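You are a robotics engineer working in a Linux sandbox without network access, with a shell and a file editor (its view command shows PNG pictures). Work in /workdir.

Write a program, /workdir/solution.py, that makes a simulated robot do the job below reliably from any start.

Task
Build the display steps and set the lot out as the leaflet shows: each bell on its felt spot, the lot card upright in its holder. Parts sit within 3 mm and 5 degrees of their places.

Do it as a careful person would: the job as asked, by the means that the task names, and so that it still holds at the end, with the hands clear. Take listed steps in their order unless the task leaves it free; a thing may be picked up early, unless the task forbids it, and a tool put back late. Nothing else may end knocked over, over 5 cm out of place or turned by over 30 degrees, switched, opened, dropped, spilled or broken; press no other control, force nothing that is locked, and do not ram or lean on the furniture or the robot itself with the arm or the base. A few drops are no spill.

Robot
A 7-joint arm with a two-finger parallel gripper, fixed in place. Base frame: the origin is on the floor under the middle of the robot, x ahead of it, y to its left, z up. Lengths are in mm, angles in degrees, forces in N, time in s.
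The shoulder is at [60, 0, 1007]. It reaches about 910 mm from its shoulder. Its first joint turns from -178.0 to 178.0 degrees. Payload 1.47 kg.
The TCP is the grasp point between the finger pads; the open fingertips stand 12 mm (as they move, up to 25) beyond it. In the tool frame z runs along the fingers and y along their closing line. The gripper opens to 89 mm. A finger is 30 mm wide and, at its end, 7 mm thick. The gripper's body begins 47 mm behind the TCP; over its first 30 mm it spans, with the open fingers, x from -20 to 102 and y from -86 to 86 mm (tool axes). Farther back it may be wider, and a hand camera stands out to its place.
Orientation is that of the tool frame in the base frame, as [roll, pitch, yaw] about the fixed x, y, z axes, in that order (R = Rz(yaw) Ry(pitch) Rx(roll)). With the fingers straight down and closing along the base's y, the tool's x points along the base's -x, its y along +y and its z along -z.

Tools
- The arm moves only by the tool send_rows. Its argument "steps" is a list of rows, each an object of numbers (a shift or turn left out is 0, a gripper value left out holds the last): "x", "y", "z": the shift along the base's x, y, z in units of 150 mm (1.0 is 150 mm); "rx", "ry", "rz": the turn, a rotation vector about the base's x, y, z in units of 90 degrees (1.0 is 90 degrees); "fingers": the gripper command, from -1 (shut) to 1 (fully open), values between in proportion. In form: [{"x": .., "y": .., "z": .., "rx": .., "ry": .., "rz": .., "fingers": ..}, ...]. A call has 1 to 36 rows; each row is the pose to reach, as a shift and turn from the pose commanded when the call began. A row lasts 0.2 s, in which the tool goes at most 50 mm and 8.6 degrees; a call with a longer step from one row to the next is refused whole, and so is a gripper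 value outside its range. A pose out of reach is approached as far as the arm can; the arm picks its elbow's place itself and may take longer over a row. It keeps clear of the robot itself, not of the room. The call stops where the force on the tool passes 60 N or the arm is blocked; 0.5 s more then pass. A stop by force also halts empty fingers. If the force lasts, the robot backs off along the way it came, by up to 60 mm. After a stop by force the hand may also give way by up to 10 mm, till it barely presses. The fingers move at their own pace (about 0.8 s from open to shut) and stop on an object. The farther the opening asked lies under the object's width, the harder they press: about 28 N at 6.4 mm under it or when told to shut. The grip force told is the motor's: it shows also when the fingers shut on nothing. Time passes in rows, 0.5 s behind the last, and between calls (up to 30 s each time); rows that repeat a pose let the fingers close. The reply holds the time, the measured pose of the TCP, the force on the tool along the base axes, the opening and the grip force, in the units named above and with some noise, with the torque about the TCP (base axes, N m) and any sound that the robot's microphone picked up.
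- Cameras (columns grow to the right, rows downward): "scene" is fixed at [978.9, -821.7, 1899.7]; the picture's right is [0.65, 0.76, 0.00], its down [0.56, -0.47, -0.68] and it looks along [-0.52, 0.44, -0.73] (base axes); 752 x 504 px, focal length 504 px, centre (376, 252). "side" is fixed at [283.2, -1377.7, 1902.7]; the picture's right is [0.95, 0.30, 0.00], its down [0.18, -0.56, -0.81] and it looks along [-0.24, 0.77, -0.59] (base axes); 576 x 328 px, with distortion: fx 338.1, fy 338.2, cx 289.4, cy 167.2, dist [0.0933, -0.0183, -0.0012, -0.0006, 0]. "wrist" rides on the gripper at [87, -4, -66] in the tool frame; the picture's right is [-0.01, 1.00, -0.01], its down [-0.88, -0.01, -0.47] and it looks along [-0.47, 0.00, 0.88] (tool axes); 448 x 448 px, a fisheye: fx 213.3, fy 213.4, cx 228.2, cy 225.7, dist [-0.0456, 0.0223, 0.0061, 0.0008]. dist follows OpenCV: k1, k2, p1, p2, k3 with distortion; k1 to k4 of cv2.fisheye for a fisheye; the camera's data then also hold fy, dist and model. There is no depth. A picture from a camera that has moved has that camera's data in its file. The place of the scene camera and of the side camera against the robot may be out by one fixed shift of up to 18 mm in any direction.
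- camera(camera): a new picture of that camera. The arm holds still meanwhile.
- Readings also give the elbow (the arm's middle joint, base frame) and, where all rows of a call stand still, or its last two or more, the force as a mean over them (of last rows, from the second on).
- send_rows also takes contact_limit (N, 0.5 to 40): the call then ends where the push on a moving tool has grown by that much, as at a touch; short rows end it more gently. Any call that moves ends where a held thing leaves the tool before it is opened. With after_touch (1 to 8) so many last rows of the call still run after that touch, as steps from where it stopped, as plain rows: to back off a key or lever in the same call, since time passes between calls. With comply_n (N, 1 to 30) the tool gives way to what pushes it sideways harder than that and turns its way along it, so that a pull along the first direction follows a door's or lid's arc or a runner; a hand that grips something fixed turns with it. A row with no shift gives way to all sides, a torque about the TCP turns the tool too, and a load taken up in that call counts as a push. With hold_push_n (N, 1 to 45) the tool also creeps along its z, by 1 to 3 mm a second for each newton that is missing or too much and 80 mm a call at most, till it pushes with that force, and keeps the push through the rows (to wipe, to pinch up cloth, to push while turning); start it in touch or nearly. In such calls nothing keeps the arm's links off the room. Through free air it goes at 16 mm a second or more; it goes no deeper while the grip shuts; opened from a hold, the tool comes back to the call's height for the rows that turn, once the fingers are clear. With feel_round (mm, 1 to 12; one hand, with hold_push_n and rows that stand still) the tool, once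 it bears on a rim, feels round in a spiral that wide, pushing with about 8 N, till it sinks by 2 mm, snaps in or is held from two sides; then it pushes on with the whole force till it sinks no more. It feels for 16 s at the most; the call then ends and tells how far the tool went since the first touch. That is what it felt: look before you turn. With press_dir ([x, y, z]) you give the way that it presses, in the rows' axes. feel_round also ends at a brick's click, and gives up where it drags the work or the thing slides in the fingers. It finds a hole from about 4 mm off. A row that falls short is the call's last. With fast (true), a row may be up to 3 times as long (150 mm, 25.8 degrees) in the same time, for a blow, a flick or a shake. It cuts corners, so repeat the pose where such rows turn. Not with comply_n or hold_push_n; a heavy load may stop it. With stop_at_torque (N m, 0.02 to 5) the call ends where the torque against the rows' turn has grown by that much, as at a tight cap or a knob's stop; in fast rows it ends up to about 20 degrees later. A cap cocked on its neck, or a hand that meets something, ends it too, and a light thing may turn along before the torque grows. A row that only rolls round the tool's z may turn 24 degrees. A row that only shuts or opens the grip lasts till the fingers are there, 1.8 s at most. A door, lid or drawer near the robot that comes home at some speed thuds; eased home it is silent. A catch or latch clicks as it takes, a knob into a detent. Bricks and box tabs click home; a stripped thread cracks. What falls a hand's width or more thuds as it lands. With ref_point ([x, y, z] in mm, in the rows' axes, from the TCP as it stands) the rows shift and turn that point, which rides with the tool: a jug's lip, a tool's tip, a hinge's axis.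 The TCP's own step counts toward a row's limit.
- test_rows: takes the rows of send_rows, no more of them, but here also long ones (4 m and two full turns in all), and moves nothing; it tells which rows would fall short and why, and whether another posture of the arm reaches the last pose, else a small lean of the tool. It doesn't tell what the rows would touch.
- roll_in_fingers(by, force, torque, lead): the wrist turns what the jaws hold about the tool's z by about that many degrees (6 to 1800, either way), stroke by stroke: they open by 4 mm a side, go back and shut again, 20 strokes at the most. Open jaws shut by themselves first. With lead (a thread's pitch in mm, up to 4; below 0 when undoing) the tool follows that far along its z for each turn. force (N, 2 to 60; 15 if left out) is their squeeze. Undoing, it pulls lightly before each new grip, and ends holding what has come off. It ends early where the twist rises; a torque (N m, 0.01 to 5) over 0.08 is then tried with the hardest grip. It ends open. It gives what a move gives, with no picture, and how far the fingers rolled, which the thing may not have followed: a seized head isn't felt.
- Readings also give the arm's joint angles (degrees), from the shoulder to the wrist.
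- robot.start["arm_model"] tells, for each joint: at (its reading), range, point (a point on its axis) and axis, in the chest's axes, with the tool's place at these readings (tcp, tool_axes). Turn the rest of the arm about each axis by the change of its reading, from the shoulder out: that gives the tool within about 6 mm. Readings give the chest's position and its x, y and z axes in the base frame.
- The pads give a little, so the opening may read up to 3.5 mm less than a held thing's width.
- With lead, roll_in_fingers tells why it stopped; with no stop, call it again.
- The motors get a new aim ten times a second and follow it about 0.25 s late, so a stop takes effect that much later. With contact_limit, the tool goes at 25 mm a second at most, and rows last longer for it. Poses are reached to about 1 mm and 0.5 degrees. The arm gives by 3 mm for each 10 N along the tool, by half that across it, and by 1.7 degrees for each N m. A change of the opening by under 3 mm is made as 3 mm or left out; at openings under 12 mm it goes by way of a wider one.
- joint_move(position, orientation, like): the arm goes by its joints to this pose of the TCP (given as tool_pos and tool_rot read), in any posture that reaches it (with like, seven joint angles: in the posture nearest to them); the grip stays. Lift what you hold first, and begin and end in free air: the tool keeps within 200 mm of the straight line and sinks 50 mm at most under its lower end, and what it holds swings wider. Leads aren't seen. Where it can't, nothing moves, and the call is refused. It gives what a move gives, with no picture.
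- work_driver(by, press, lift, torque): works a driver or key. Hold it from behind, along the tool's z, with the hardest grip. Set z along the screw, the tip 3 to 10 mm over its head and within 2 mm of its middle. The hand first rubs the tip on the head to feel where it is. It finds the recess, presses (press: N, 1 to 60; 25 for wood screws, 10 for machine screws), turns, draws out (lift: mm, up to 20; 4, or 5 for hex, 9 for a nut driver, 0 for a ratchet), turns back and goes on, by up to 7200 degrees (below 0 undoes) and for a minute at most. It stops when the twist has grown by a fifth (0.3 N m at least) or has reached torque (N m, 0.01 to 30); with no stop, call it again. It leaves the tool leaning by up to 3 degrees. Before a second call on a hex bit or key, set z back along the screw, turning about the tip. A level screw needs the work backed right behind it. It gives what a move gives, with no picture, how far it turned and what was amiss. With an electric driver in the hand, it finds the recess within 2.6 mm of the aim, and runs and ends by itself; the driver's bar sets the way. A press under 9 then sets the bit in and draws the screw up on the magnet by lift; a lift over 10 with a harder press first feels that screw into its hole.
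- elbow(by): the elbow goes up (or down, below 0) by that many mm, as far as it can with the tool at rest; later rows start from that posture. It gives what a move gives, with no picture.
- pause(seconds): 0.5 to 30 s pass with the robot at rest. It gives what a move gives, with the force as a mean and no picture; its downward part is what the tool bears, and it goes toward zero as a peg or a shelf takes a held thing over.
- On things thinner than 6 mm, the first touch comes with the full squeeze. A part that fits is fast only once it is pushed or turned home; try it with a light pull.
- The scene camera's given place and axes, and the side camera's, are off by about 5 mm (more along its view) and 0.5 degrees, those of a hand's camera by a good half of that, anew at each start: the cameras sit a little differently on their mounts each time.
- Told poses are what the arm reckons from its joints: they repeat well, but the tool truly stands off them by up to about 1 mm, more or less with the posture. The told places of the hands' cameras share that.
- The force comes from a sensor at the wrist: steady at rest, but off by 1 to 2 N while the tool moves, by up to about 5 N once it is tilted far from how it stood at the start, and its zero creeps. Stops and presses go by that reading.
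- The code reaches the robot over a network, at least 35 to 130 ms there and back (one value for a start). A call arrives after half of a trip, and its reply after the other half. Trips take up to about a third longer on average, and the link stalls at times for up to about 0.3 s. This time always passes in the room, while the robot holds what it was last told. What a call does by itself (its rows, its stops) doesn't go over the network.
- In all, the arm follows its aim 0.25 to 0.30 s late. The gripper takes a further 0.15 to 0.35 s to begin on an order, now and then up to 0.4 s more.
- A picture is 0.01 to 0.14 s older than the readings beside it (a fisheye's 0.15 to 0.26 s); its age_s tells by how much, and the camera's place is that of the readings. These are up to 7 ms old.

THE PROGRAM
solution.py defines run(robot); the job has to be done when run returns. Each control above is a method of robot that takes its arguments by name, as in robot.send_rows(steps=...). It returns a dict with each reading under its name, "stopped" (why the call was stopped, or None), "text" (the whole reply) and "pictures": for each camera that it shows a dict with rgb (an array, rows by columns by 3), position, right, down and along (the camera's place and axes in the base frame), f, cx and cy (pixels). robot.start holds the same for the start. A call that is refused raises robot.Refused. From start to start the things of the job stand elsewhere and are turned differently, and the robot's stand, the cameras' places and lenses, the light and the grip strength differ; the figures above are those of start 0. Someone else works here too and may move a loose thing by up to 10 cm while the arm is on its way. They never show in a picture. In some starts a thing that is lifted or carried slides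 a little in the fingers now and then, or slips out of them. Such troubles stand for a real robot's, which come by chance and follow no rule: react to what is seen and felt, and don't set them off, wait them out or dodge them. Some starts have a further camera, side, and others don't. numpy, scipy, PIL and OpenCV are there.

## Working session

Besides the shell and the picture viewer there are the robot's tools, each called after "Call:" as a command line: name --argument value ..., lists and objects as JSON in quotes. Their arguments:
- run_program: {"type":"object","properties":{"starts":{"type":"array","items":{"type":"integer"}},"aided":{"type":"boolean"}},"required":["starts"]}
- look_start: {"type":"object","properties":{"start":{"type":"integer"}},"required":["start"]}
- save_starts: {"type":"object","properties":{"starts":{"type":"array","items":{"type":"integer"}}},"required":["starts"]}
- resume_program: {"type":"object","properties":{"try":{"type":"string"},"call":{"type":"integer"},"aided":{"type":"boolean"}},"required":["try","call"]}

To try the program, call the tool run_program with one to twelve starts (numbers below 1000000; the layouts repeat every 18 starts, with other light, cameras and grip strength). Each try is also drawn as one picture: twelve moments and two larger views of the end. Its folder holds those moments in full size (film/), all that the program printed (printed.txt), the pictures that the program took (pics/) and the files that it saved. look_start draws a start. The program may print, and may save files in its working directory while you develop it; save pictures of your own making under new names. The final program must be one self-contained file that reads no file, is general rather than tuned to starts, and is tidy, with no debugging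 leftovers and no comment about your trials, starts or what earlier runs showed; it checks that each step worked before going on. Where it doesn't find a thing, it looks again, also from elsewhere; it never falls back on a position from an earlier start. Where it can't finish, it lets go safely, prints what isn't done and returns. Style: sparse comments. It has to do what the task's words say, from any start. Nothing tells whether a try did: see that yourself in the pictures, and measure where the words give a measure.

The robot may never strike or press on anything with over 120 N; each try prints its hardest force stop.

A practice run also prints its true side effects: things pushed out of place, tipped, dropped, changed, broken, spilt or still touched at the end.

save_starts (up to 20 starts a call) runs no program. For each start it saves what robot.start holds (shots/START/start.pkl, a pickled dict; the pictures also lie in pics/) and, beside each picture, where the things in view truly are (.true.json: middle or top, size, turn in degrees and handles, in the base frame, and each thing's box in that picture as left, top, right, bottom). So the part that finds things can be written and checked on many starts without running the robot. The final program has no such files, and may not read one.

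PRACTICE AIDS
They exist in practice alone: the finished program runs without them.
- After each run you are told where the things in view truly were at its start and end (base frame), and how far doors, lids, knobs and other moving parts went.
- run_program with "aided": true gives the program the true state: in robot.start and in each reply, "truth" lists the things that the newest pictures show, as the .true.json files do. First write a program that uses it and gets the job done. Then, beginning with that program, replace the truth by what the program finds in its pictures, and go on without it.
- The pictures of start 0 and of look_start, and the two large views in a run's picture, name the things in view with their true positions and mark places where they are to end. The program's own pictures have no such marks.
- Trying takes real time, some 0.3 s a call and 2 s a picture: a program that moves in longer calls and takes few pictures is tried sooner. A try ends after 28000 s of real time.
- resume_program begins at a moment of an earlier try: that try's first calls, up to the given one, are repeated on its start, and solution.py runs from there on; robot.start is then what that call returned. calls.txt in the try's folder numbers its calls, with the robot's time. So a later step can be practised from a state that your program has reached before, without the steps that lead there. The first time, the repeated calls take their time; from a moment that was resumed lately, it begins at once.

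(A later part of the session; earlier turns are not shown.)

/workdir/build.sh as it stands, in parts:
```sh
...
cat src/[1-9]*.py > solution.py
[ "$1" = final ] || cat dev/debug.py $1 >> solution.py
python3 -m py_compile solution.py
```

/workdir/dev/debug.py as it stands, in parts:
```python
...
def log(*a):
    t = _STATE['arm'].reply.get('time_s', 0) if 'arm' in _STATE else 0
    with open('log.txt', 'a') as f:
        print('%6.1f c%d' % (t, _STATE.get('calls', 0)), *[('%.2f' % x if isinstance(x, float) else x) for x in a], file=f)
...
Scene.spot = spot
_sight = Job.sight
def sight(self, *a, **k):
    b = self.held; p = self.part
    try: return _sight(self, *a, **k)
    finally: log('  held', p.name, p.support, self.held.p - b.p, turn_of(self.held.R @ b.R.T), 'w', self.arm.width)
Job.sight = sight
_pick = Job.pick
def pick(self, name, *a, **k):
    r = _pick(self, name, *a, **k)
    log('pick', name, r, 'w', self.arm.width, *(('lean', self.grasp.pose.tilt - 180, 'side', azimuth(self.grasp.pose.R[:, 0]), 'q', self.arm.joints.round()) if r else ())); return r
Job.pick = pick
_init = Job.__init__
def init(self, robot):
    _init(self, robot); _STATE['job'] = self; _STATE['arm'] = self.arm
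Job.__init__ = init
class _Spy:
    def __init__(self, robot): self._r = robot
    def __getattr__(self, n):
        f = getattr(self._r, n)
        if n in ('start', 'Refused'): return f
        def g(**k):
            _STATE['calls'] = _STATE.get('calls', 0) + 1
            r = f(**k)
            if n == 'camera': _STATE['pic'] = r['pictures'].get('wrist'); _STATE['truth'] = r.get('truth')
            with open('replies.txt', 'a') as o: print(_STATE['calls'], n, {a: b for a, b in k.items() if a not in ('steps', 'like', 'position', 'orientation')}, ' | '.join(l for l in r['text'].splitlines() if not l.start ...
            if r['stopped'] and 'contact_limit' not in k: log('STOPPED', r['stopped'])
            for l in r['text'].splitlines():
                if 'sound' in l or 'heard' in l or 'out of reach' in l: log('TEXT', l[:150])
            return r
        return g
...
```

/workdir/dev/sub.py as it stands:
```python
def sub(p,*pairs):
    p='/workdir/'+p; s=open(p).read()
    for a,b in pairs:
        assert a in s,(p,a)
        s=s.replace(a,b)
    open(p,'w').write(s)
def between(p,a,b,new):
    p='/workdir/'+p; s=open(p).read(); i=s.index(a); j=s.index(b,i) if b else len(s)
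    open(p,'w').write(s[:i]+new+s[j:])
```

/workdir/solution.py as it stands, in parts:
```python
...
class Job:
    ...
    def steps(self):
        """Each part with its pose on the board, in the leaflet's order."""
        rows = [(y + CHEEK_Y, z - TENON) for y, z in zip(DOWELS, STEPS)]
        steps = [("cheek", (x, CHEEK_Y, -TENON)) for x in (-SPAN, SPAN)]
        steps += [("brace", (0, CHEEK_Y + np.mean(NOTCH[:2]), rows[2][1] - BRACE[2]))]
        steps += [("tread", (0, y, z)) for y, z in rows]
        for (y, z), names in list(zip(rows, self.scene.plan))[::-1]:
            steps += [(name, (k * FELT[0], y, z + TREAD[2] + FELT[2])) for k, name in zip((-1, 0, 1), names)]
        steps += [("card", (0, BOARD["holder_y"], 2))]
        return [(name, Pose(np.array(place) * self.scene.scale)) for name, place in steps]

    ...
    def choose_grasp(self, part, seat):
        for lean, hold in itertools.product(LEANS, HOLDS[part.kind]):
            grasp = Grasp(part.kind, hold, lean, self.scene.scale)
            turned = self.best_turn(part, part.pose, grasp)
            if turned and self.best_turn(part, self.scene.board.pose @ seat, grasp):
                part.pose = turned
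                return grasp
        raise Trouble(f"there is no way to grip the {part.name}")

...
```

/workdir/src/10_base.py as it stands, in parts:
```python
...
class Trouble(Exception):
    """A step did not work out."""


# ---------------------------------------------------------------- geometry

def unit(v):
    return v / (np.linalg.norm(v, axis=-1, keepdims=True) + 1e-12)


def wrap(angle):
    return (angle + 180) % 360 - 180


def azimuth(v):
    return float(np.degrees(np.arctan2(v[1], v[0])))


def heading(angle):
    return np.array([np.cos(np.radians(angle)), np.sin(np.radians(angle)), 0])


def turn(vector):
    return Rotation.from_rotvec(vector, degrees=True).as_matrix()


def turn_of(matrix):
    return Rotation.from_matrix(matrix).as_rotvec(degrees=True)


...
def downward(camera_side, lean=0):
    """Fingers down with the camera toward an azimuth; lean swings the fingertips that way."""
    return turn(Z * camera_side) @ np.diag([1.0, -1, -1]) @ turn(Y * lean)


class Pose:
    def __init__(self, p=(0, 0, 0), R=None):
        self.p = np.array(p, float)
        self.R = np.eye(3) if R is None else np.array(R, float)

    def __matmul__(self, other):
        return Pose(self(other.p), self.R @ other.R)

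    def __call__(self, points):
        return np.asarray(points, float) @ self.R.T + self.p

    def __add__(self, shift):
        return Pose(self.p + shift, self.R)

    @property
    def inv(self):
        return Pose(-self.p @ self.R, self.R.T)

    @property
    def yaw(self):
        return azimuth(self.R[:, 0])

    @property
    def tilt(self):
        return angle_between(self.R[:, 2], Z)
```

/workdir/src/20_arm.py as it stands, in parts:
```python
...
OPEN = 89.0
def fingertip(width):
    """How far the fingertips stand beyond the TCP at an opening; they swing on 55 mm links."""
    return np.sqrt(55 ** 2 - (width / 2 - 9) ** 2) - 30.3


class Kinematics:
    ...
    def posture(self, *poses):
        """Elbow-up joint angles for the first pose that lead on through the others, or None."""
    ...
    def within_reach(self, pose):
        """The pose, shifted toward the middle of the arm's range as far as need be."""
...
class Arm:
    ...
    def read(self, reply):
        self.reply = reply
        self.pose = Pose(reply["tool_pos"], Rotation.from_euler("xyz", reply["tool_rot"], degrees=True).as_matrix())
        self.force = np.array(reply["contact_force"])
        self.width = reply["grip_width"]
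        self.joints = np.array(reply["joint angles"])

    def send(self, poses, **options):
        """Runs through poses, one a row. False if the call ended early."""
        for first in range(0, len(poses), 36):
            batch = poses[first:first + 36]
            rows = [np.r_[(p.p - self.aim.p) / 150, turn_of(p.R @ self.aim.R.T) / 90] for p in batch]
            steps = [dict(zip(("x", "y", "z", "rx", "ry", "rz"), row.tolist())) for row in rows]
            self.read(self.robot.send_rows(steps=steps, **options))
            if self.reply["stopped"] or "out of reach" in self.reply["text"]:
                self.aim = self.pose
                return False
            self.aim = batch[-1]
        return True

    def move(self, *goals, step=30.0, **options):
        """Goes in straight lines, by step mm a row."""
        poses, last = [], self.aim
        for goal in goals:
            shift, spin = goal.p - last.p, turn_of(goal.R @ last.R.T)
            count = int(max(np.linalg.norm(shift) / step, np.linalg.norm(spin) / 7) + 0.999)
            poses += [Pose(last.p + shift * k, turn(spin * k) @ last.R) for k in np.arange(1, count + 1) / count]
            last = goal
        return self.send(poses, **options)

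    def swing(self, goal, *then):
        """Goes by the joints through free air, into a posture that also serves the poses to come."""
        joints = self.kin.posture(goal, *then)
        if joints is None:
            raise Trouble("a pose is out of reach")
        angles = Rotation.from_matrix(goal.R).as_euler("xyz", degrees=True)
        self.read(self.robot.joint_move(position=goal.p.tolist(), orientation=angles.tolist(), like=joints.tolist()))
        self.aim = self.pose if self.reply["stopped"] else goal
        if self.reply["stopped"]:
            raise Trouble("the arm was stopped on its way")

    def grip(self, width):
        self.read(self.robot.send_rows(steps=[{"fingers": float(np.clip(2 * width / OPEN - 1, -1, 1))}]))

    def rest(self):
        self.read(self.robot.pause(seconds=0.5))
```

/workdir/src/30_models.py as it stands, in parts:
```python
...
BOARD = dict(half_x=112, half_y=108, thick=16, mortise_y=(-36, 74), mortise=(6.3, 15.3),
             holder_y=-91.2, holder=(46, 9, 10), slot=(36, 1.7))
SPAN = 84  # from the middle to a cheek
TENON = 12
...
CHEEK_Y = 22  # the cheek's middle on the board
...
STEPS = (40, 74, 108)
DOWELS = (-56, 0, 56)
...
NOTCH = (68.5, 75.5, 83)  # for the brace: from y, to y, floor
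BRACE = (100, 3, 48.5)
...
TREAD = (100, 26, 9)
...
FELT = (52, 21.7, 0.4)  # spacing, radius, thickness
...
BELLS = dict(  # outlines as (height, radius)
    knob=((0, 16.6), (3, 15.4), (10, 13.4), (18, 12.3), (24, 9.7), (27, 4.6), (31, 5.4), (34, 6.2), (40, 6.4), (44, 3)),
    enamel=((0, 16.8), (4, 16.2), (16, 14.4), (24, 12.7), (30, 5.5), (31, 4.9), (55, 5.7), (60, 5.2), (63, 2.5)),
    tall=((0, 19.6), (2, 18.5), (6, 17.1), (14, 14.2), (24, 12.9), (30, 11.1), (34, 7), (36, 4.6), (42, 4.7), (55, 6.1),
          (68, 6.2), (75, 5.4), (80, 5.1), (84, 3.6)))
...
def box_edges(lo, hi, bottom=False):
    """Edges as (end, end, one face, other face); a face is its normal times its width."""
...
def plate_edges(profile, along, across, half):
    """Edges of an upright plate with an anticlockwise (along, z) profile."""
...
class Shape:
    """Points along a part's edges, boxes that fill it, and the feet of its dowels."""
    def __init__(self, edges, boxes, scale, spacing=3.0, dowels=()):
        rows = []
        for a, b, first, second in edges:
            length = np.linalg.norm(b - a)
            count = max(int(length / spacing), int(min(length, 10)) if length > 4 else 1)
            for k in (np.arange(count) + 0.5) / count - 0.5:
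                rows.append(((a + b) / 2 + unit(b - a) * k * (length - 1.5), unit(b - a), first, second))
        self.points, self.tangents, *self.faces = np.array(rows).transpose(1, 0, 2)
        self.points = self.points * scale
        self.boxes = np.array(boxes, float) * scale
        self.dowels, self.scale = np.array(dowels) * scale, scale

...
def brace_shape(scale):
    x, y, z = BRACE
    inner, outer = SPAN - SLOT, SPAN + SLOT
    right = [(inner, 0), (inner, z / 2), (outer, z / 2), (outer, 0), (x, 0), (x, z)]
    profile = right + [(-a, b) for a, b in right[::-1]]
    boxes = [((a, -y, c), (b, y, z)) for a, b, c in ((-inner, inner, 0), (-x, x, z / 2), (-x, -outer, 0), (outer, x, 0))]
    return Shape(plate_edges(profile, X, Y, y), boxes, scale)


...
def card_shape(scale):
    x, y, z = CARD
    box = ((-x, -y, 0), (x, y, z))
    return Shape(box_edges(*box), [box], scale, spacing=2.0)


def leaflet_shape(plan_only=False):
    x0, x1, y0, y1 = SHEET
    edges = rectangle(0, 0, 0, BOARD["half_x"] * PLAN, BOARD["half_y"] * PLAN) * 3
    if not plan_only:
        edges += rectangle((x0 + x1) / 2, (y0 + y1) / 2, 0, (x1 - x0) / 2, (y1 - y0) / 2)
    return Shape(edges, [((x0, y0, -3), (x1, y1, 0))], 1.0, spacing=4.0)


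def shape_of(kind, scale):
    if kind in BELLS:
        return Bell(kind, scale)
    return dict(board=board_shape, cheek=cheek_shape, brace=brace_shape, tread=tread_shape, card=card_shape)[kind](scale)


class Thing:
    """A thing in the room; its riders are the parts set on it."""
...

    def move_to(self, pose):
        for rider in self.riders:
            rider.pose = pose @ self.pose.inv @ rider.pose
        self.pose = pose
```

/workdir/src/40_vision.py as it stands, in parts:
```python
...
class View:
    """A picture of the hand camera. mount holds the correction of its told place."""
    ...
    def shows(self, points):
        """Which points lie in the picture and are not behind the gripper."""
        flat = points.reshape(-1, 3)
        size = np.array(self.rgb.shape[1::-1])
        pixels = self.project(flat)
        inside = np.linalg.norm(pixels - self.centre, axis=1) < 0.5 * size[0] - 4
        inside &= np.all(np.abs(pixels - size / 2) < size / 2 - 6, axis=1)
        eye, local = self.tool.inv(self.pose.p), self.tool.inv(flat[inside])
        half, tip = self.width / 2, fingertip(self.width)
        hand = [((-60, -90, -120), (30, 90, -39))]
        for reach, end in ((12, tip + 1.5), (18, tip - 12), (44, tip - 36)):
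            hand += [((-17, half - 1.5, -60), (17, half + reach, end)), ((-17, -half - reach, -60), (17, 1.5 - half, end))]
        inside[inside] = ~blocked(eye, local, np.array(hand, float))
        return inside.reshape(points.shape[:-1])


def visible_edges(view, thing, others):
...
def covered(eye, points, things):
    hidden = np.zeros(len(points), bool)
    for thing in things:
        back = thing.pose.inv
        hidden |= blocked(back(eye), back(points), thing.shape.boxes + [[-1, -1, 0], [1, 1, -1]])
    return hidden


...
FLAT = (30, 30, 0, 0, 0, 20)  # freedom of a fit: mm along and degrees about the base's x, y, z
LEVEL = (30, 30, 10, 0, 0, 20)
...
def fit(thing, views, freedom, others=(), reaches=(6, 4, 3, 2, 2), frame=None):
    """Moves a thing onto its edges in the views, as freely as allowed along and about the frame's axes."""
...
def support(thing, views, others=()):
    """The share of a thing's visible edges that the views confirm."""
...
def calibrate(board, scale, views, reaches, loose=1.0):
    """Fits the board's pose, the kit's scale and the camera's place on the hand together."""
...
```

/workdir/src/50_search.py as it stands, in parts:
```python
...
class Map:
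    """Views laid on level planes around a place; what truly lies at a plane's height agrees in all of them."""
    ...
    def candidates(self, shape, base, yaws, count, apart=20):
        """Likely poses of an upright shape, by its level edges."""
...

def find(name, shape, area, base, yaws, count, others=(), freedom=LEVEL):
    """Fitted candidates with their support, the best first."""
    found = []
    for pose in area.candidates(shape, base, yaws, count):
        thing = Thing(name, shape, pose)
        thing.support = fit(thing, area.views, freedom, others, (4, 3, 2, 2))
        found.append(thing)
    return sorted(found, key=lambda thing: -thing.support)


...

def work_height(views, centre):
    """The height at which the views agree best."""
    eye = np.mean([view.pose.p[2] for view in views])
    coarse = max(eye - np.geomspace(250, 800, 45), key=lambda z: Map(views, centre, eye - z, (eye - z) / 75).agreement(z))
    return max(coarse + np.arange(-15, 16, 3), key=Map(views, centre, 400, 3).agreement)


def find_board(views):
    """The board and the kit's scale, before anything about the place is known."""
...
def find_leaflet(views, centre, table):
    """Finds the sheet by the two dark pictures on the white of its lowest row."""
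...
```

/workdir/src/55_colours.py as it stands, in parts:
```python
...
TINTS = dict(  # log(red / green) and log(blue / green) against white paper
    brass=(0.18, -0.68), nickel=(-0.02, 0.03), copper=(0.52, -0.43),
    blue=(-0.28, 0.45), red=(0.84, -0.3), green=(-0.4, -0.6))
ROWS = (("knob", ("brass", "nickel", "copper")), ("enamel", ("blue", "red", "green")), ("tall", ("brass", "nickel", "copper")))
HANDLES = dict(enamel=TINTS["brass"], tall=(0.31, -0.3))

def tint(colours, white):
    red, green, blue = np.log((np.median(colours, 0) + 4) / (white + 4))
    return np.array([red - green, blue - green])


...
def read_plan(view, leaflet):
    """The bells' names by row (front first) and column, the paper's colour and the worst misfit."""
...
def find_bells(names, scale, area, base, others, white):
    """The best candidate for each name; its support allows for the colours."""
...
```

View /workdir/out/a.png

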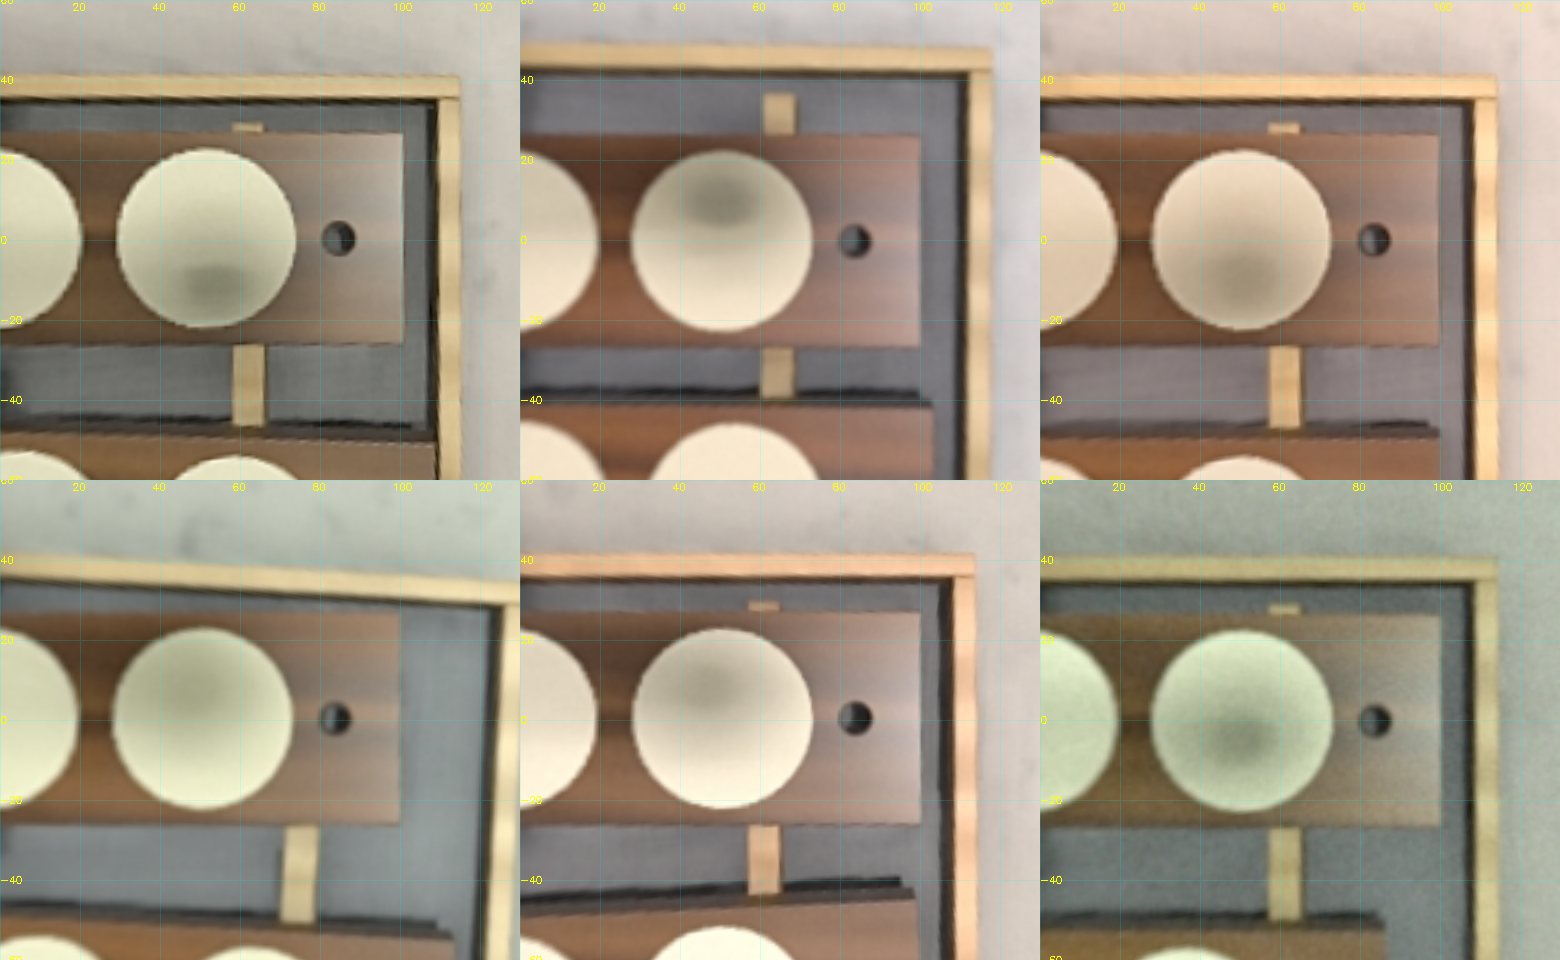

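```bash
cd /workdir/dev; python3 - <<'E'
from sub import *
sub('src/40_vision.py',('''        hand = [((-60, -90, -120), (30, 90, -39))]
        for reach, end in ((12, tip + 1.5), (18, tip - 12), (44, tip - 36)):
            hand += [((-17, half - 1.5, -60), (17, half + reach, end)), ((-17, -half - reach, -60), (17, 1.5 - half, end))]
''','''        hand = [((-60, -90, -120), (28, 90, -45.5))]
        for inner, outer, begin, end in ((-1, 12, 36, -1.5), (3, 18, 90, 12), (3, 44, 90, 36)):
            for y0, y1 in ((half + inner, half + outer), (-half - outer, -half - inner)):
                hand.append(((-17, y0, tip - begin), (17, y1, tip - end)))
'''))
sub('src/30_models.py',
('count = max(int(length / spacing), int(min(length, 10)) if length > 4 else 1)','count = max(int(length / spacing), 1 if first @ second > 0 else 8)'),
('unit(b - a) * k * (length - 1.5)','unit(b - a) * k * (length - 1.2)'),
('return Shape(plate_edges(profile, X, Y, y), boxes, scale)','return Shape(plate_edges(profile, X, Y, y), boxes, scale, spacing=5.0)'),
('return Shape(box_edges(*box), [box], scale, spacing=2.0)','return Shape(box_edges(*box), [box], scale)'))
between('src/20_arm.py','    def send(','    def move(','''    def send(self, poses, **options):
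        """Runs through poses, one a row. False if a touch or the arm's reach ended it early."""
        for first in range(0, len(poses), 36):
            batch = poses[first:first + 36]
            rows = [np.r_[(p.p - self.aim.p) / 150, turn_of(p.R @ self.aim.R.T) / 90] for p in batch]
            steps = [dict(zip(("x", "y", "z", "rx", "ry", "rz"), row.tolist())) for row in rows]
            self.read(self.robot.send_rows(steps=steps, **options))
            if self.reply["stopped"] or "out of reach" in self.reply["text"]:
                self.aim = self.pose
                if self.reply["stopped"] and not options:
                    raise Trouble("the arm was stopped on its way")
                return False
            self.aim = batch[-1]
        return True

''')
sub('src/55_colours.py',('red, green, blue = np.log((np.median(colours, 0) + 4) / (white + 4))','red, green, blue = np.log(np.median(colours, 0) / white + 0.08)'),
('''    brass=(0.18, -0.68), nickel=(-0.02, 0.03), copper=(0.52, -0.43),
    blue=(-0.28, 0.45), red=(0.84, -0.3), green=(-0.4, -0.6))''','''    brass=(0.16, -0.56), nickel=(-0.02, 0.02), copper=(0.45, -0.32),
    blue=(-0.23, 0.39), red=(0.71, -0.22), green=(-0.34, -0.5))'''),('tall=(0.31, -0.3)','tall=(0.26, -0.23)'))
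E
cd ..; cat > src/60_grasps.py <<'E'
# ---------------------------------------------------------------- grasps

HOLDS = dict(  # y and z of the fingertips, side of the camera, width between the pads
    cheek=((38, 80, -90, 12), (38, 80, 90, 12), (56, 82, 0, 56), (56, 82, 180, 56)),
    brace=((0, 28, 0, 6),), tread=((0, -5, 0, 52),), card=((0, 34, 0, 2),),
    knob=((0, 28.5, 0, 13.5),), enamel=((0, 38, 0, 11.5),), tall=((0, 52, 0, 13.5),))
LEANS = (0, 10, -10, 15, -15, 20, -20, 25, -25, 30, 35, 40)
SLACK = dict(tread=7, card=14)  # of the open fingers
JOINTS = dict(  # how deep a part goes in, and its play along and across the pads
    cheek=(TENON, 0.7, 0.5), brace=(BRACE[2], 1.1, 0.6), tread=(11, 1.3, 1.1), card=(10, 1.6, 0.8))
SLIDE = dict(  # how freely a held part is refitted: along the pads (mm) and about the closing line (degrees)
    cheek=(0.3, 2), brace=(1, 0.15), tread=(1, 2), card=(0.2, 0.3))


def turns_of(kind):
    """The turns about its upright axis that leave a part looking the same."""
    return range(0, 360, 15) if kind in BELLS else (0,) if kind == "cheek" else (0, 180)


class Grasp:
    """The tool's pose in a part's frame."""

    def __init__(self, kind, hold, lean, scale):
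        y, z, side, width = hold
        self.width = width * scale
        self.opening = self.width + SLACK.get(kind, 16)
        self.pad = Z * (fingertip(self.width) - 12)
        R = downward(side, lean)
        self.pose = Pose((0, y * scale, z * scale + 12) - R @ self.pad, R)

    def frame(self, tool):
        """An upright frame between the pads, y along the closing line."""
        return Pose(tool(self.pad), turn(Z * (azimuth(tool.R[:, 1]) - 90)))


def clearance(tool, opening, things):
    """The least distance between the hand and the things."""
    half, tip = opening / 2, fingertip(opening)
    hand = [((-15, half, -47), (15, half + reach, tip - end)) for reach, end in ((7, 0), (19, 20), (40, 42))]
    hand = np.array(hand + [((-38, 0, -200), (40, 60, -47)), ((0, 0, -110), (115, 30, -47))])
    points = tool.inv(np.vstack([thing.points for thing in things]))[:, None]
    points[..., 1] = np.abs(points[..., 1])
    return np.linalg.norm(points - np.clip(points, hand[:, 0], hand[:, 1]), axis=2).min()


E
cat > src/70_eyes.py <<'E'
# ---------------------------------------------------------------- the table

class Scene:
    """What the hand camera has found out about the table."""

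    def __init__(self, robot, arm):
        self.robot, self.arm, self.kin = robot, arm, arm.kin
        self.mount = Pose()
        self.camera = arm.pose.inv(robot.start["pictures"]["wrist"]["position"])
        self.board = self.scale = self.plan = self.white = None
        self.things, self.last_seen, self.trays = [], {}, {}

    def loose(self, name=None):
        return [t for t in self.things if t.kind in HOLDS and t not in self.board.riders and name in (None, t.name)]

    def forget(self, thing):
        self.things.remove(thing)
        self.last_seen[thing.name] = thing.pose.p

    def levels(self, kind):
        """The heights that a part may stand on, the usual one first."""
        usual = (-2, -10) if kind == "tread" else (-10,)
        return self.board.pose.p[2] + np.array([*usual, -BOARD["thick"], 0]) * self.scale

    # -------- moving and looking

    def travel(self, goal, *then, load=None):
        """Goes to a pose, or to a place above it, over the top of all that is near the way."""
        arm, kin = self.arm, self.kin
        ends = [(kin.bearing(p), np.linalg.norm((p - kin.shoulder)[:2])) for p in (arm.aim.p, goal.p)]
        way = np.array([kin.shoulder + heading(bearing) * radius for bearing, radius in np.linspace(*ends, 12)])
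        hang = arm.pose.p[2] - load.points[:, 2].min() if load else 0
        height = -np.inf
        for points in (t.points for t in self.things if t is not load and t.kind != "leaflet"):
            if np.linalg.norm((points[:, None] - way)[..., :2], axis=2).min() < 150:
                height = max(height, points[:, 2].max() + 35 + max(hang, 30))
        if arm.aim.p[2] < height - 5:
            arm.move(kin.within_reach(arm.aim + Z * (height - arm.aim.p[2])))
        arm.swing(kin.within_reach(goal + Z * max(0, height - goal.p[2])), goal, *then)

    def look(self):
        self.arm.rest()
        picture = self.robot.camera(camera="wrist")["pictures"]["wrist"]
        return View(picture, self.arm.pose, self.arm.width, self.mount)

    def look_from(self, eye, side, lean):
        R = downward(side, lean)
        goal = self.kin.within_reach(Pose(eye - R @ self.camera, R))
        while self.things and clearance(goal, OPEN, self.things) < 30:
            goal = self.kin.within_reach(goal + Z * 15)
        self.travel(goal)
        self.arm.move(goal)
        return self.look()

    def overview(self, bearings=(0, 30, 60)):
        return [self.look_from(self.kin.shoulder + heading(b) * 500 + Z * 190, b, 25) for b in bearings]

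    def look_around(self, centre, height, radius=70, phase=0):
        bearing = self.kin.bearing(centre)
        middle = np.r_[centre[:2], self.board.pose.p[2] + height] - heading(bearing) * 25
        return [self.look_from(middle + heading(bearing + phase + a) * radius, bearing, 22) for a in (-110, 0, 110)]

    # -------- the first look

    def survey(self):
        self.arm.grip(OPEN)
        for bearings in ((0, 30, 60), (50, 25, -10), (0, -30, -60), (60, 90, 120)):
            views = self.overview(bearings)
            if self.measure_board(views):
                break
        else:
            raise Trouble("the board was not found")
        self.things = [self.board]
        self.read_leaflet(views)
        area = Map(views, self.board.pose.p, 600, 2.5)
        for kind in ("cheek", "tread", "tall"):
            self.spot(kind, area)
        for tray, kinds in (("bells", BELLS), ("treads", ["tread"])):
            places = [t.pose.p for t in self.things if t.kind in kinds]
            if places:
                self.trays[tray] = np.median(places, 0)
        if "bells" in self.trays:
            views = self.look_around(self.trays["bells"], 260)
            self.things = [t for t in self.things if t.kind not in BELLS]
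            self.spot("tall", Map(views, self.trays["bells"], 240, 1.5))

    def measure_board(self, views):
        """Finds the board, and calibrates the camera and the kit's scale on it."""
        self.mount.p, self.mount.R = np.zeros(3), np.eye(3)
        self.board, self.scale = find_board(views)
        if self.board.support < 0.5:
            return False
        centre = self.board.pose.p
        bearing = self.kin.bearing(centre)
        close = [self.look_from(centre + heading(bearing + side) * out + Z * height, bearing + side, lean)
                 for side, lean, out, height in ((-120, 0, 80, 200), (-80, 35, -30, 200), (0, -15, 110, 170),
                                                 (0, 20, 0, 200), (80, 35, -30, 200), (120, 0, 80, 200))]
        self.scale = calibrate(self.board, self.scale, views + close, (8, 6, 4, 3, 2, 2, 2))
        return min(support(self.board, [view]) for view in close) > 0.55

    def read_leaflet(self, views):
        centre = self.board.pose.p
        for back, height in ((170, 230), (140, 200), (200, 260)):
            leaflet = find_leaflet(views, centre, centre[2] - BOARD["thick"] * self.scale)
            front = azimuth(leaflet.pose.R[:, 2])
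            self.things = [self.board, leaflet]
            views = views + [self.look_from(leaflet.pose.p + heading(front) * back + Z * height, front + 180, 35)]
            fit(leaflet, views, LEVEL, (), (4, 3, 2))
            plan = Thing("plan", leaflet_shape(plan_only=True), leaflet.pose)
            if fit(plan, views[-1:], (2, 2, 2, 0, 0, 0), (), (3, 2, 2)) > 0.7:
                self.plan, self.white, misfit = read_plan(views[-1], plan)
                if misfit < 0.35:
                    return
        raise Trouble("the leaflet could not be read")

    # -------- keeping track

    def in_sight(self, thing, views):
        """Whether at least two of the views show most of a thing's upper part."""
        points, others = thing.points, [t for t in self.things if t is not thing]
        points = points[points[:, 2] >= points[:, 2].mean()]
        return sum((v.shows(points) & ~covered(v.pose.p, points, others)).mean() > 0.55 for v in views) >= 2

    def has_room(self, thing):
        middle = thing.points.mean(0)
        return np.linalg.norm((middle - self.kin.shoulder)[:2]) < 880 and all(
            np.linalg.norm(t.points.mean(0) - middle) > 25 and np.linalg.norm(t.points - middle, axis=1).min() > 10
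            for t in self.things)

    def spot(self, kind, area):
        """Adds the parts of a kind (for a bell, all bells) that are missing and show in an area."""
        levels = self.levels(kind)
        if kind in BELLS:
            names = [name for row in self.plan for name in row if all(t.name != name for t in self.things)]
            found = find_bells(names, self.scale, area, levels[0], self.things, self.white)
        else:
            yaws = np.arange(0, 360 / len(turns_of(kind)), dict(brace=1.5, tread=2).get(kind, 3))
            found = find(kind, shape_of(kind, self.scale), area, levels[0], yaws, 25 if kind == "card" else 8, self.things)
        for thing in found:
            missing = sum(t.name == thing.name for t in self.things) < dict(cheek=2, tread=3).get(kind, 1)
            if missing and self.has_room(thing) and self.in_sight(thing, area.views):
                settle(thing, levels, area.views, self.things)
                if thing.support > (0.4 if kind in BELLS else 0.56):
                    self.things.append(thing)

    def search(self, name):
        """Looks for a part where it or its tray was last seen, then all over the table."""
        kind = name.split()[-1]
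        tray = self.trays.get("bells" if kind in (*BELLS, "cheek") else "treads", self.board.pose.p)
        centre = self.last_seen.get(name, tray)
        self.arm.grip(OPEN)
        for centre, height, phase in ((centre, 260, 0), (None, 0, 0), (tray, 290, 60), (centre, 220, 180)):
            if centre is None:
                area = Map(self.overview(), self.board.pose.p, 600, 2.5)
            else:
                area = Map(self.look_around(centre, height, phase=phase), centre, 260, 1.5)
                for thing in self.loose():
                    if self.in_sight(thing, area.views) and support(thing, area.views, self.things) < 0.2:
                        self.forget(thing)
            self.spot(kind, area)
            if self.loose(name):
                return
        raise Missing(f"the {name} was not found")

    def confirm(self, thing, views):
        """Refits a thing near its known place. False if the newest view does not show it there."""
        before = thing.pose
        fit(thing, views, (30, 30, 0.1, 0, 0, 20), self.things, (8, 6, 4, 3, 2, 2))
        thing.support = support(thing, views[-1:], self.things)
        if thing.support > (0.28 if thing.name.startswith("nickel") else 0.48):
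            return True
        thing.move_to(before)
        return False

    def follow_board(self, view):
        """Refits the board with all that is on it; finds it anew if it has been moved."""
        if self.confirm(self.board, [view]):
            return
        before, tried = self.board.pose, []
        area = Map([view], before.p, 280, 2)
        for pose in area.candidates(self.board.shape, before.p[2], before.yaw + np.arange(-60, 61, 2), 8):
            self.board.move_to(pose)
            if self.confirm(self.board, [view]):
                tried.append((self.board.support, self.board.pose))
        self.board.move_to(max(tried, key=lambda pair: pair[0])[1] if tried else before)
        if not tried:
            raise Trouble("the board is not where it was")


E
cat > src/80_job.py <<'E'
# ---------------------------------------------------------------- the job

class Step:
    def __init__(self, name, seat):
        self.name, self.seat = name, seat
        self.part = None  # set once it is done


class Job:
    def __init__(self, robot):
        self.arm = Arm(robot)
        self.kin = self.arm.kin
        self.scene = Scene(robot, self.arm)
        self.steps = []
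        self.part = self.grasp = self.origin = None  # what the hand holds, how, and where it came from
        self.taken = self.held = None  # its pose in the tool frame, at first and now

    def list_steps(self):
        """Each part with its pose on the board, in the leaflet's order."""
        rows = [(y + CHEEK_Y, z - TENON) for y, z in zip(DOWELS, STEPS)]
        steps = [("cheek", (x, CHEEK_Y, -TENON)) for x in (-SPAN, SPAN)]
        steps += [("brace", (0, CHEEK_Y + np.mean(NOTCH[:2]), rows[2][1] - BRACE[2]))]
        steps += [("tread", (0, y, z)) for y, z in rows]
        for (y, z), names in list(zip(rows, self.scene.plan))[::-1]:
            steps += [(name, (k * FELT[0], y, z + TREAD[2] + FELT[2])) for k, name in zip((-1, 0, 1), names)]
        steps += [("card", (0, BOARD["holder_y"], 0))]
        return [Step(name, Pose(np.array(place) * self.scene.scale)) for name, place in steps]

    # -------- choosing a grasp

    def above(self, tool, rise):
        return self.kin.within_reach(tool + Z * rise)

    def best_turn(self, part, pose, grasp):
        """A pose of the part, turned to where the hand has room and reach, or None."""
        others = [t for t in self.scene.things if t is not part]
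        options = []
        for angle in turns_of(part.kind):
            turned = pose @ Pose(R=turn(Z * angle))
            tool = turned @ grasp.pose
            room = clearance(tool, grasp.opening, others)
            twist = abs(wrap(azimuth(tool.R[:, 0]) - self.kin.bearing(tool.p)))
            if room > 2 or part.kind == "tread":
                options.append((min(room, 20) - twist / 40, turned, tool))
        for _, turned, tool in sorted(options, key=lambda option: -option[0]):
            raised = tool + (Z * 100 - heading(self.kin.bearing(tool.p)) * 24)
            if self.kin.posture(raised, tool + Z * 40, tool) is not None:
                return turned
        return None

    def choose_grasp(self, part, seat):
        for lean, hold in itertools.product(LEANS, HOLDS[part.kind]):
            grasp = Grasp(part.kind, hold, lean, self.scene.scale)
            turned = self.best_turn(part, part.pose, grasp)
            if turned and self.best_turn(part, self.scene.board.pose @ seat, grasp):
                part.pose = turned
                return grasp
        raise Trouble(f"there is no way to grip the {part.name}")

    # -------- picking up

    def pick(self, step):
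        scene = self.scene
        if not scene.loose(step.name):
            scene.search(step.name)
        on_board = [t for t in scene.loose(step.name) if np.abs(scene.board.pose.inv(t.pose.p)[:2]).max() < 110]
        part = min(on_board or scene.loose(step.name), key=lambda t: np.linalg.norm(t.pose.p - self.kin.shoulder))
        try:
            self.take(part, self.choose_grasp(part, step.seat))
        except Trouble:
            scene.forget(part)
            raise
        tool = self.arm.aim
        self.arm.move(tool + Z * 40, step=10)
        self.arm.move(self.above(tool, 100), step=20)

    def take(self, part, grasp):
        scene, arm = self.scene, self.arm
        scene.travel(self.above(part.pose @ grasp.pose, 110), part.pose @ grasp.pose)
        arm.grip(grasp.opening)
        views = []
        for rise in (110, 45):
            arm.move(self.above(part.pose @ grasp.pose, rise), step=20)
            views.append(scene.look())
            if not scene.confirm(part, views):
                raise Trouble(f"the {part.name} is not where it was")
        tool = part.pose @ grasp.pose + -arm.lag
        arm.move(tool + Z * 40)
        if part.kind == "tread":  # the gaps beside a tread only take fingers that are nearly shut
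            reached = arm.move(tool + Z * 8, step=5, contact_limit=6)
            if reached:
                arm.grip(grasp.width + 1)
                if not arm.move(tool, step=2, contact_limit=6):
                    arm.move(Pose(arm.pose.p + Z, tool.R))
        else:
            reached = arm.move(tool, step=5, contact_limit=6)
        if not reached:
            raise Trouble(f"the fingers met something above the {part.name}")
        arm.grip(0)
        view = scene.look()
        if abs(arm.width - grasp.width) > min(3, 0.6 * grasp.width):
            arm.grip(grasp.opening)
            raise Trouble(f"the fingers missed the {part.name}")
        fit(part, [view], (0.5, 1, 0, 0, 0, 0.5), scene.things, (6, 4, 3, 2, 2), grasp.frame(view.tool))
        self.part, self.grasp, self.origin = part, grasp, part.pose
        self.taken = self.held = view.tool.inv @ part.pose

    # -------- setting down

    def holding(self):
        return self.part is not None and self.arm.width > 0.5 * self.grasp.width

    def sight(self):
        """Measures the held part, which may have slid, and the board in one picture."""
        part, view = self.part, self.scene.look()
        if not self.holding():
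            raise Trouble(f"the {part.name} slipped out")
        frame, tried = self.grasp.frame(view.tool), []
        along, about = SLIDE.get(part.kind, (0.05, 0.5))
        starts = [frame @ Pose(-Z * drop, turn(Y * tilt)) @ frame.inv @ view.tool @ self.taken
                  for drop, tilt in [(0, 0), *itertools.product((3, 7), (0, -3, 3))]]
        for k, part.pose in enumerate(starts + [view.tool @ self.held]):
            score = fit(part, [view], (along, 0.5, 2, 0.03, about, 0.3), self.scene.things, (6, 4, 3, 2, 2), frame)
            tried.append((score + 0.04 * (k == 0), part.pose))
        part.support, part.pose = max(tried, key=lambda pair: pair[0])
        self.held = view.tool.inv @ part.pose
        self.scene.follow_board(view)
        return view

    def goal(self, seat):
        return self.scene.board.pose @ seat @ self.held.inv

    def place(self, step):
        scene, arm, part = self.scene, self.arm, self.part
        turned = self.best_turn(part, scene.board.pose @ step.seat, self.grasp)
        if turned is None:
            raise Trouble(f"the place of the {part.name} is out of reach")
        seat = scene.board.pose.inv @ turned
        depth = 0 if part.kind in BELLS else JOINTS[part.kind][0] * scene.scale
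        part.pose = arm.pose @ self.held
        scene.travel(self.above(self.goal(seat), depth + 60), self.goal(seat), load=part)
        self.sight()
        arm.move(self.above(self.goal(seat), arm.aim.p[2] - self.goal(seat).p[2]))
        arm.move(self.goal(seat) + Z * (depth + 12), step=15)
        before = scene.board.pose
        self.sight()
        if np.linalg.norm(scene.board.pose.p - before.p) > 8:
            raise Trouble("the board has been moved")
        if part.kind in BELLS:
            self.set_down(seat)
        else:
            self.insert(seat, depth)
        arm.grip(self.grasp.opening)
        self.part = None
        arm.move(self.above(arm.aim, 25), self.above(arm.aim, 70), step=12)
        step.part = part
        part.pose = scene.board.pose @ step.seat
        scene.board.riders.append(part)
        views = [scene.look()]
        scene.confirm(scene.board, views)
        if not self.sits_well(step, views):
            self.inspect([step])

    def set_down(self, seat):
        """Lowers a bell till it stands, and shifts it till it is in the middle of its felt."""
        scene, arm, part = self.scene, self.arm, self.part
        lag = arm.lag
        for _ in range(3):
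            aim = self.goal(seat) + -lag
            arm.move(aim + Z * 7, step=5)
            if arm.move(aim + Z * -10, step=2, contact_limit=4):
                raise Trouble(f"the {part.name} did not come to stand")
            view = self.sight()
            target = scene.board.pose(seat.p)
            if abs(target[2] - part.pose.p[2]) > 7:
                raise Trouble(f"something is in the way of the {part.name}")
            ray = part.pose.p - view.pose.p
            part.pose = part.pose + ray * (target[2] - part.pose.p[2]) / ray[2]
            self.held = view.tool.inv @ part.pose
            if np.linalg.norm(part.pose.p - target) < 1.1:
                return
            arm.move(arm.aim + Z * 5, step=5)

    def insert(self, seat, depth):
        """Lowers a part into its joints; where it lands on their rim, lifts it and tries a little aside."""
        arm, part = self.arm, self.part
        lag, (_, along, across) = arm.lag, JOINTS[part.kind]
        pattern = sorted(itertools.product(range(-4, 5), range(-2, 3)), key=lambda p: p[0] ** 2 + 3 * p[1] ** 2)
        for count, (i, j) in enumerate(pattern[:25], 1):
            goal = self.goal(seat)
            aim = goal + (self.grasp.frame(goal).R @ (i * along, j * across, 0) - lag)
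            arm.move(aim + Z * (depth + 6), step=8)
            arm.move(aim + Z * -6, step=2.5, contact_limit=6)
            if arm.pose.p[2] - goal.p[2] < 0.35 * min(depth, 20):
                self.sight()
                if part.pose.p[2] - self.scene.board.pose(seat.p)[2] < 0.6 * min(depth, 20):
                    return
            arm.move(aim + Z * (depth + 8), step=8)
            if count % 3 == 1:
                self.sight()
        raise Trouble(f"the {part.name} did not go in")

    # -------- checking

    def sits_well(self, step, views):
        part, target = step.part, self.scene.board.pose @ step.seat
        seen = self.scene.confirm(part, views)
        error = target.inv @ part.pose
        return seen and np.linalg.norm(error.p[:2]) < 2 and (part.kind in BELLS or abs(error.yaw) < 3)

    def inspect(self, steps):
        """Looks at the stand from three sides and reopens the steps whose part is not in its place."""
        scene = self.scene
        self.arm.grip(OPEN)
        views = scene.look_around(scene.board.pose(np.mean([step.seat.p for step in steps], 0)), 300, radius=100)
        scene.confirm(scene.board, views)
        for step in steps:
            part = step.part
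            part.pose = scene.board.pose @ step.seat
            views.sort(key=lambda view: len(visible_edges(view, part, scene.things)[0]))
            if not self.sits_well(step, views):
                step.part = None
                scene.board.riders.remove(part)

    def recover(self):
        """Gets the hand clear after a mishap, and notes a part that has slipped out."""
        self.arm.rest()
        if self.part and not self.holding():
            self.part.pose = self.arm.pose @ self.held
            self.scene.forget(self.part)
            self.arm.grip(self.grasp.opening)
            self.part = None
        if self.scene.things and clearance(self.arm.aim, OPEN, [t for t in self.scene.things if t is not self.part]) < 120:
            self.arm.move(self.above(self.arm.aim, 35), self.above(self.arm.aim, 70), step=12)

    def put_back(self):
        arm, tool = self.arm, self.origin @ self.held.inv
        self.part.pose = arm.pose @ self.held
        self.scene.travel(self.above(tool, 100), tool, load=self.part)
        arm.move(self.above(tool, 100))
        arm.move(tool + Z * 40, tool + Z * -5, step=4, contact_limit=6)
        arm.grip(self.grasp.opening)
        self.part.pose, self.part = self.origin, None
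        arm.move(self.above(arm.aim, 35), self.above(arm.aim, 100), step=12)

    def carry_out(self, step):
        for _ in range(6):
            try:
                if self.part is None:
                    self.pick(step)
                self.place(step)
            except Missing:
                raise
            except Trouble as trouble:
                print("Trying again:", trouble)
                self.recover()
            if step.part:
                return
        raise Trouble(f"the {step.name} could not be set in its place")

    def run(self):
        self.scene.survey()
        self.steps = self.list_steps()
        for _ in range(3):
            for step in self.steps:
                if step.part is None:
                    self.carry_out(step)
            self.inspect([step for step in self.steps if step.name not in ("cheek", "brace")])
            if all(step.part for step in self.steps):
                return
        raise Trouble("the last look found parts out of place")

    def withdraw(self):
        self.recover()
        if self.part:
            self.put_back()


E
cat > src/90_run.py <<'E'
def run(robot):
    job = Job(robot)
    try:
        job.run()
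        print("The steps are built and the lot is set out.")
    except Trouble as trouble:
        left = [step.name for step in job.steps if step.part is None]
        print(f"Stopped because {trouble}. Not done: {', '.join(left) or 'all of it'}.")
    try:
        job.withdraw()
    except Trouble as trouble:
        print(f"The hand could not be taken clear: {trouble}.")
E
cd dev; python3 - <<'E'
from sub import *
sub('src/10_base.py',('''    """A step did not work out."""
''','''    """A step did not work out."""


class Missing(Trouble):
    """A part is nowhere to be seen."""
'''))
sub('src/30_models.py',('''    def move_to(self, pose):''','''    @property
    def points(self):
        return self.pose(self.shape.points)

    def move_to(self, pose):'''))
between('src/50_search.py','def find(name','def work_height','''def find(name, shape, area, base, yaws, count, others):
    """Fitted candidates with their support, the best first."""
    found = []
    for pose in area.candidates(shape, base, yaws, count):
        thing = Thing(name, shape, pose)
        thing.support = fit(thing, area.views, (30, 30, 1, 0, 0, 20), others, (4, 3, 2, 2))
        found.append(thing)
    return sorted(found, key=lambda thing: -thing.support)


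def settle(thing, levels, views, others):
    """Puts a thing on the level that it fits best; the first is preferred."""
    tried = []
    for thing.pose in [Pose((*thing.pose.p[:2], level), thing.pose.R) for level in levels]:
        tried.append((fit(thing, views, FLAT, others, (4, 3, 2, 2)) + 0.06 * (not tried), thing.pose))
    score, thing.pose = max(tried, key=lambda pair: pair[0])
    thing.support += score - tried[0][0]


''')
sub('src/20_arm.py',('''        self.force = np.array(reply["contact_force"])
''',''),('''    def send(self''','''    def call(self, control, **arguments):
        try:
            self.read(getattr(self.robot, control)(**arguments))
        except self.robot.Refused as refusal:
            raise Trouble(f"a move was refused ({refusal})") from refusal

    @property
    def lag(self):
        """How far the tool stands aside of its aim."""
        return (self.pose.p - self.aim.p) * [1, 1, 0]

    def send(self'''),
('self.read(self.robot.send_rows(steps=steps, **options))','self.call("send_rows", steps=steps, **options)'),
('self.read(self.robot.joint_move(position=goal.p.tolist(), orientation=angles.tolist(), like=joints.tolist()))','self.call("joint_move", position=goal.p.tolist(), orientation=angles.tolist(), like=joints.tolist())'),
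('self.read(self.robot.send_rows(steps=[{"fingers": float(np.clip(2 * width / OPEN - 1, -1, 1))}]))','self.call("send_rows", steps=[{"fingers": float(np.clip(2 * width / OPEN - 1, -1, 1))}])'),
('self.read(self.robot.pause(seconds=0.5))','self.call("pause", seconds=0.5)'))
between('dev/debug.py','_sight = Job.sight','_init = Job','''_sight = Job.sight
def sight(self, *a, **k):
    p = self.part
    try: return _sight(self, *a, **k)
    finally:
        f = self.grasp.frame(self.arm.pose); c = f.inv @ self.arm.pose @ self.held @ self.taken.inv @ self.arm.pose.inv @ f
        log('  held v%d' % _STATE['n'], p.name, p.support, c.p.round(1), turn_of(c.R).round(1), 'w', self.arm.width, 'lag', self.arm.lag[:2], 'SLID' * bool(c.p[2] < -2.2 or abs(turn_of(c.R)[1]) > 1.8))
Job.sight = sight
_take = Job.take
def take(self, part, grasp):
    _take(self, part, grasp)
    log('pick', part.name, 'w', self.arm.width - grasp.width, 'lean %.0f side %.0f' % (180 - grasp.pose.tilt, azimuth(grasp.pose.R[:, 0])), (self.taken @ grasp.pose).p.round(1))
Job.take = take
_move = Arm.move
def move(self, *goals, **k):
    r = _move(self, *goals, **k); job = _STATE['job']
    if 'contact_limit' in k and (job.part or not r): log('touch', job.part and job.part.name, (self.pose.p - goals[-1].p).round(1), 'free' * r)
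    return r
Arm.move = move
_sits = Job.sits_well
def sits(self, step, views):
    r = _sits(self, step, views); e = (self.scene.board.pose @ step.seat).inv @ step.part.pose
    log('sits%d' % len(views), step.name, r, step.part.support, e.p.round(1)); return r
Job.sits_well = sits
_print = print
def print(*a, **k):
    _print(*a, **k)
    if not k: log('PRINT', *a)
''')
E
cat > rep.py <<'E'
import sys,glob,re,collections,numpy as np
run=int(sys.argv[1])
for d in sorted(glob.glob(f'/workdir/runs/{run:03d}_start*'),key=lambda d:int(d.split('start')[1])):
    L=open(d+'/log.txt').read().splitlines(); hops=[]; notes=[]; worst=(0,''); low=(9,''); slid=[]
    for l in L:
        w=l.split()
        if len(w)<3: continue
        vec=[np.array(x.split(),float) for x in re.findall(r'\[([-\d. e]+)\]',l)]
        if w[2]=='pick': hops.append([l.split('pick ')[1].split(' w ')[0].split()[-1][:2],0])
        if w[2]=='touch' and w[3]!='None' and hops: hops[-1][1]+=1
        if w[2]=='touch' and w[3]=='None': notes.append(f'{w[1]} bump{vec[0][2]}')
        if 'SLID' in l and hops and len(hops[-1])==2: hops[-1].append('s')
        if w[2]=='sits3': worst=max(worst,(round(float(np.hypot(*vec[0][:2])),1),' '.join(w[3:5])))
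        if w[2]=='confirm' and 'True' in w and 'nickel' not in l: low=min(low,(float(w[w.index('True')+1]),' '.join(w[3:w.index('True')])))
        if w[2] in('PRINT','TEXT','STOPPED','Traceback') and 'are built' not in l: notes.append(' '.join(w[1:2]+w[3:])[:110].replace('Trying again: ',''))
        if w[2].startswith('sits') and 'False' in w: notes.append(' '.join(w[1:]))
    print(d.split('start')[1],'OK' if any('are built' in l for l in L) else 'FAIL',' '.join(''.join(map(str,h)) for h in hops if h[1:]!=[1]),'| worst',*worst,'| low',*low,*['\n     '+n for n in notes[:int(sys.argv[2]) if len(sys.argv)>2 else 8]])
E
cd ..; ./build.sh; python3 -m pyflakes solution.py 2>&1 | head
```

```text
python3.13: No module named pyflakes
```

Call:
run_program --starts '[10]' --aided true

```text
start 10: the program ran to its end; ended at 1163 s after 879 calls; force stops 0; side effects: none; picture: runs/010_start10/film.png
truly, at the start (base frame, mm): display board middle [547.0, 83.0, 758.0], turned -170.0 degrees; stepped cheek middle [793.0, -125.0, 809.0], turned -153.0 degrees; stepped cheek middle [835.0, -103.0, 809.0], turned -153.0 degrees; slotted brace middle [513.0, 472.0, 775.0], turned 109.0 degrees; display tread middle [323.0, 411.0, 763.0], turned 109.0 degrees; display tread middle [387.0, 427.0, 763.0], turned 109.0 degrees; display tread middle [457.0, 453.0, 763.0], turned 110.0 degrees; brass knob bell middle [665.0, -218.0, 773.0], turned 124.0 degrees; nickel knob bell middle [715.0, -193.0, 773.0], turned -113.0 degrees; copper knob bell middle [639.0, -148.0, 773.0], turned 107.0 degrees; blue enamel bell middle [776.0, -222.0, 782.0], turned -94.0 degrees; red enamel bell middle [695.0, -121.0, 782.0], turned -134.0 degrees; green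 enamel bell middle [617.0, -88.0, 782.0], turned -90.0 degrees; tall nickel bell middle [709.0, -54.0, 792.0], turned 94.0 degrees; tall copper bell middle [759.0, -140.0, 792.0], turned -141.0 degrees; tall brass bell middle [699.0, -261.0, 792.0], turned -124.0 degrees
truly, at the end (base frame, mm): display board middle [547.0, 83.0, 758.0], turned -169.0 degrees; stepped cheek middle [632.0, 77.0, 807.0], turned -169.0 degrees; stepped cheek middle [470.0, 46.0, 807.0], turned -170.0 degrees; slotted brace middle [564.0, -8.0, 830.0], turned 11.0 degrees; display tread middle [541.0, 116.0, 793.0], turned 11.0 degrees; display tread middle [551.0, 62.0, 826.0], turned 11.0 degrees; display tread middle [562.0, 7.0, 859.0], turned 11.0 degrees; brass knob bell middle [591.0, 124.0, 819.0], turned -119.0 degrees; nickel knob bell middle [542.0, 114.0, 819.0], turned 2.0 degrees; copper knob bell middle [491.0, 106.0, 819.0], turned -137.0 degrees; blue enamel bell middle [601.0, 71.0, 861.0], turned -113.0 degrees; red enamel bell middle [551.0, 60.0, 861.0], turned -19.0 degrees; green enamel bell middle [501.0, 52.0, 861.0], turned 70.0 degrees; tall nickel bell middle [611.0, 17.0, 905.0], turned 105.0 degrees; tall copper bell middle [561.0, 8.0, 905.0], turned -130.0 degrees; tall brass bell middle [510.0, -1.0, 905.0], turned -113.0 degrees
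Trying again: the card is not where it was
Trying again: the card is not where it was
Trying again: the card is not where it was
Trying again: the fingers missed the card
Stopped because the card was not found. Not done: card.
```

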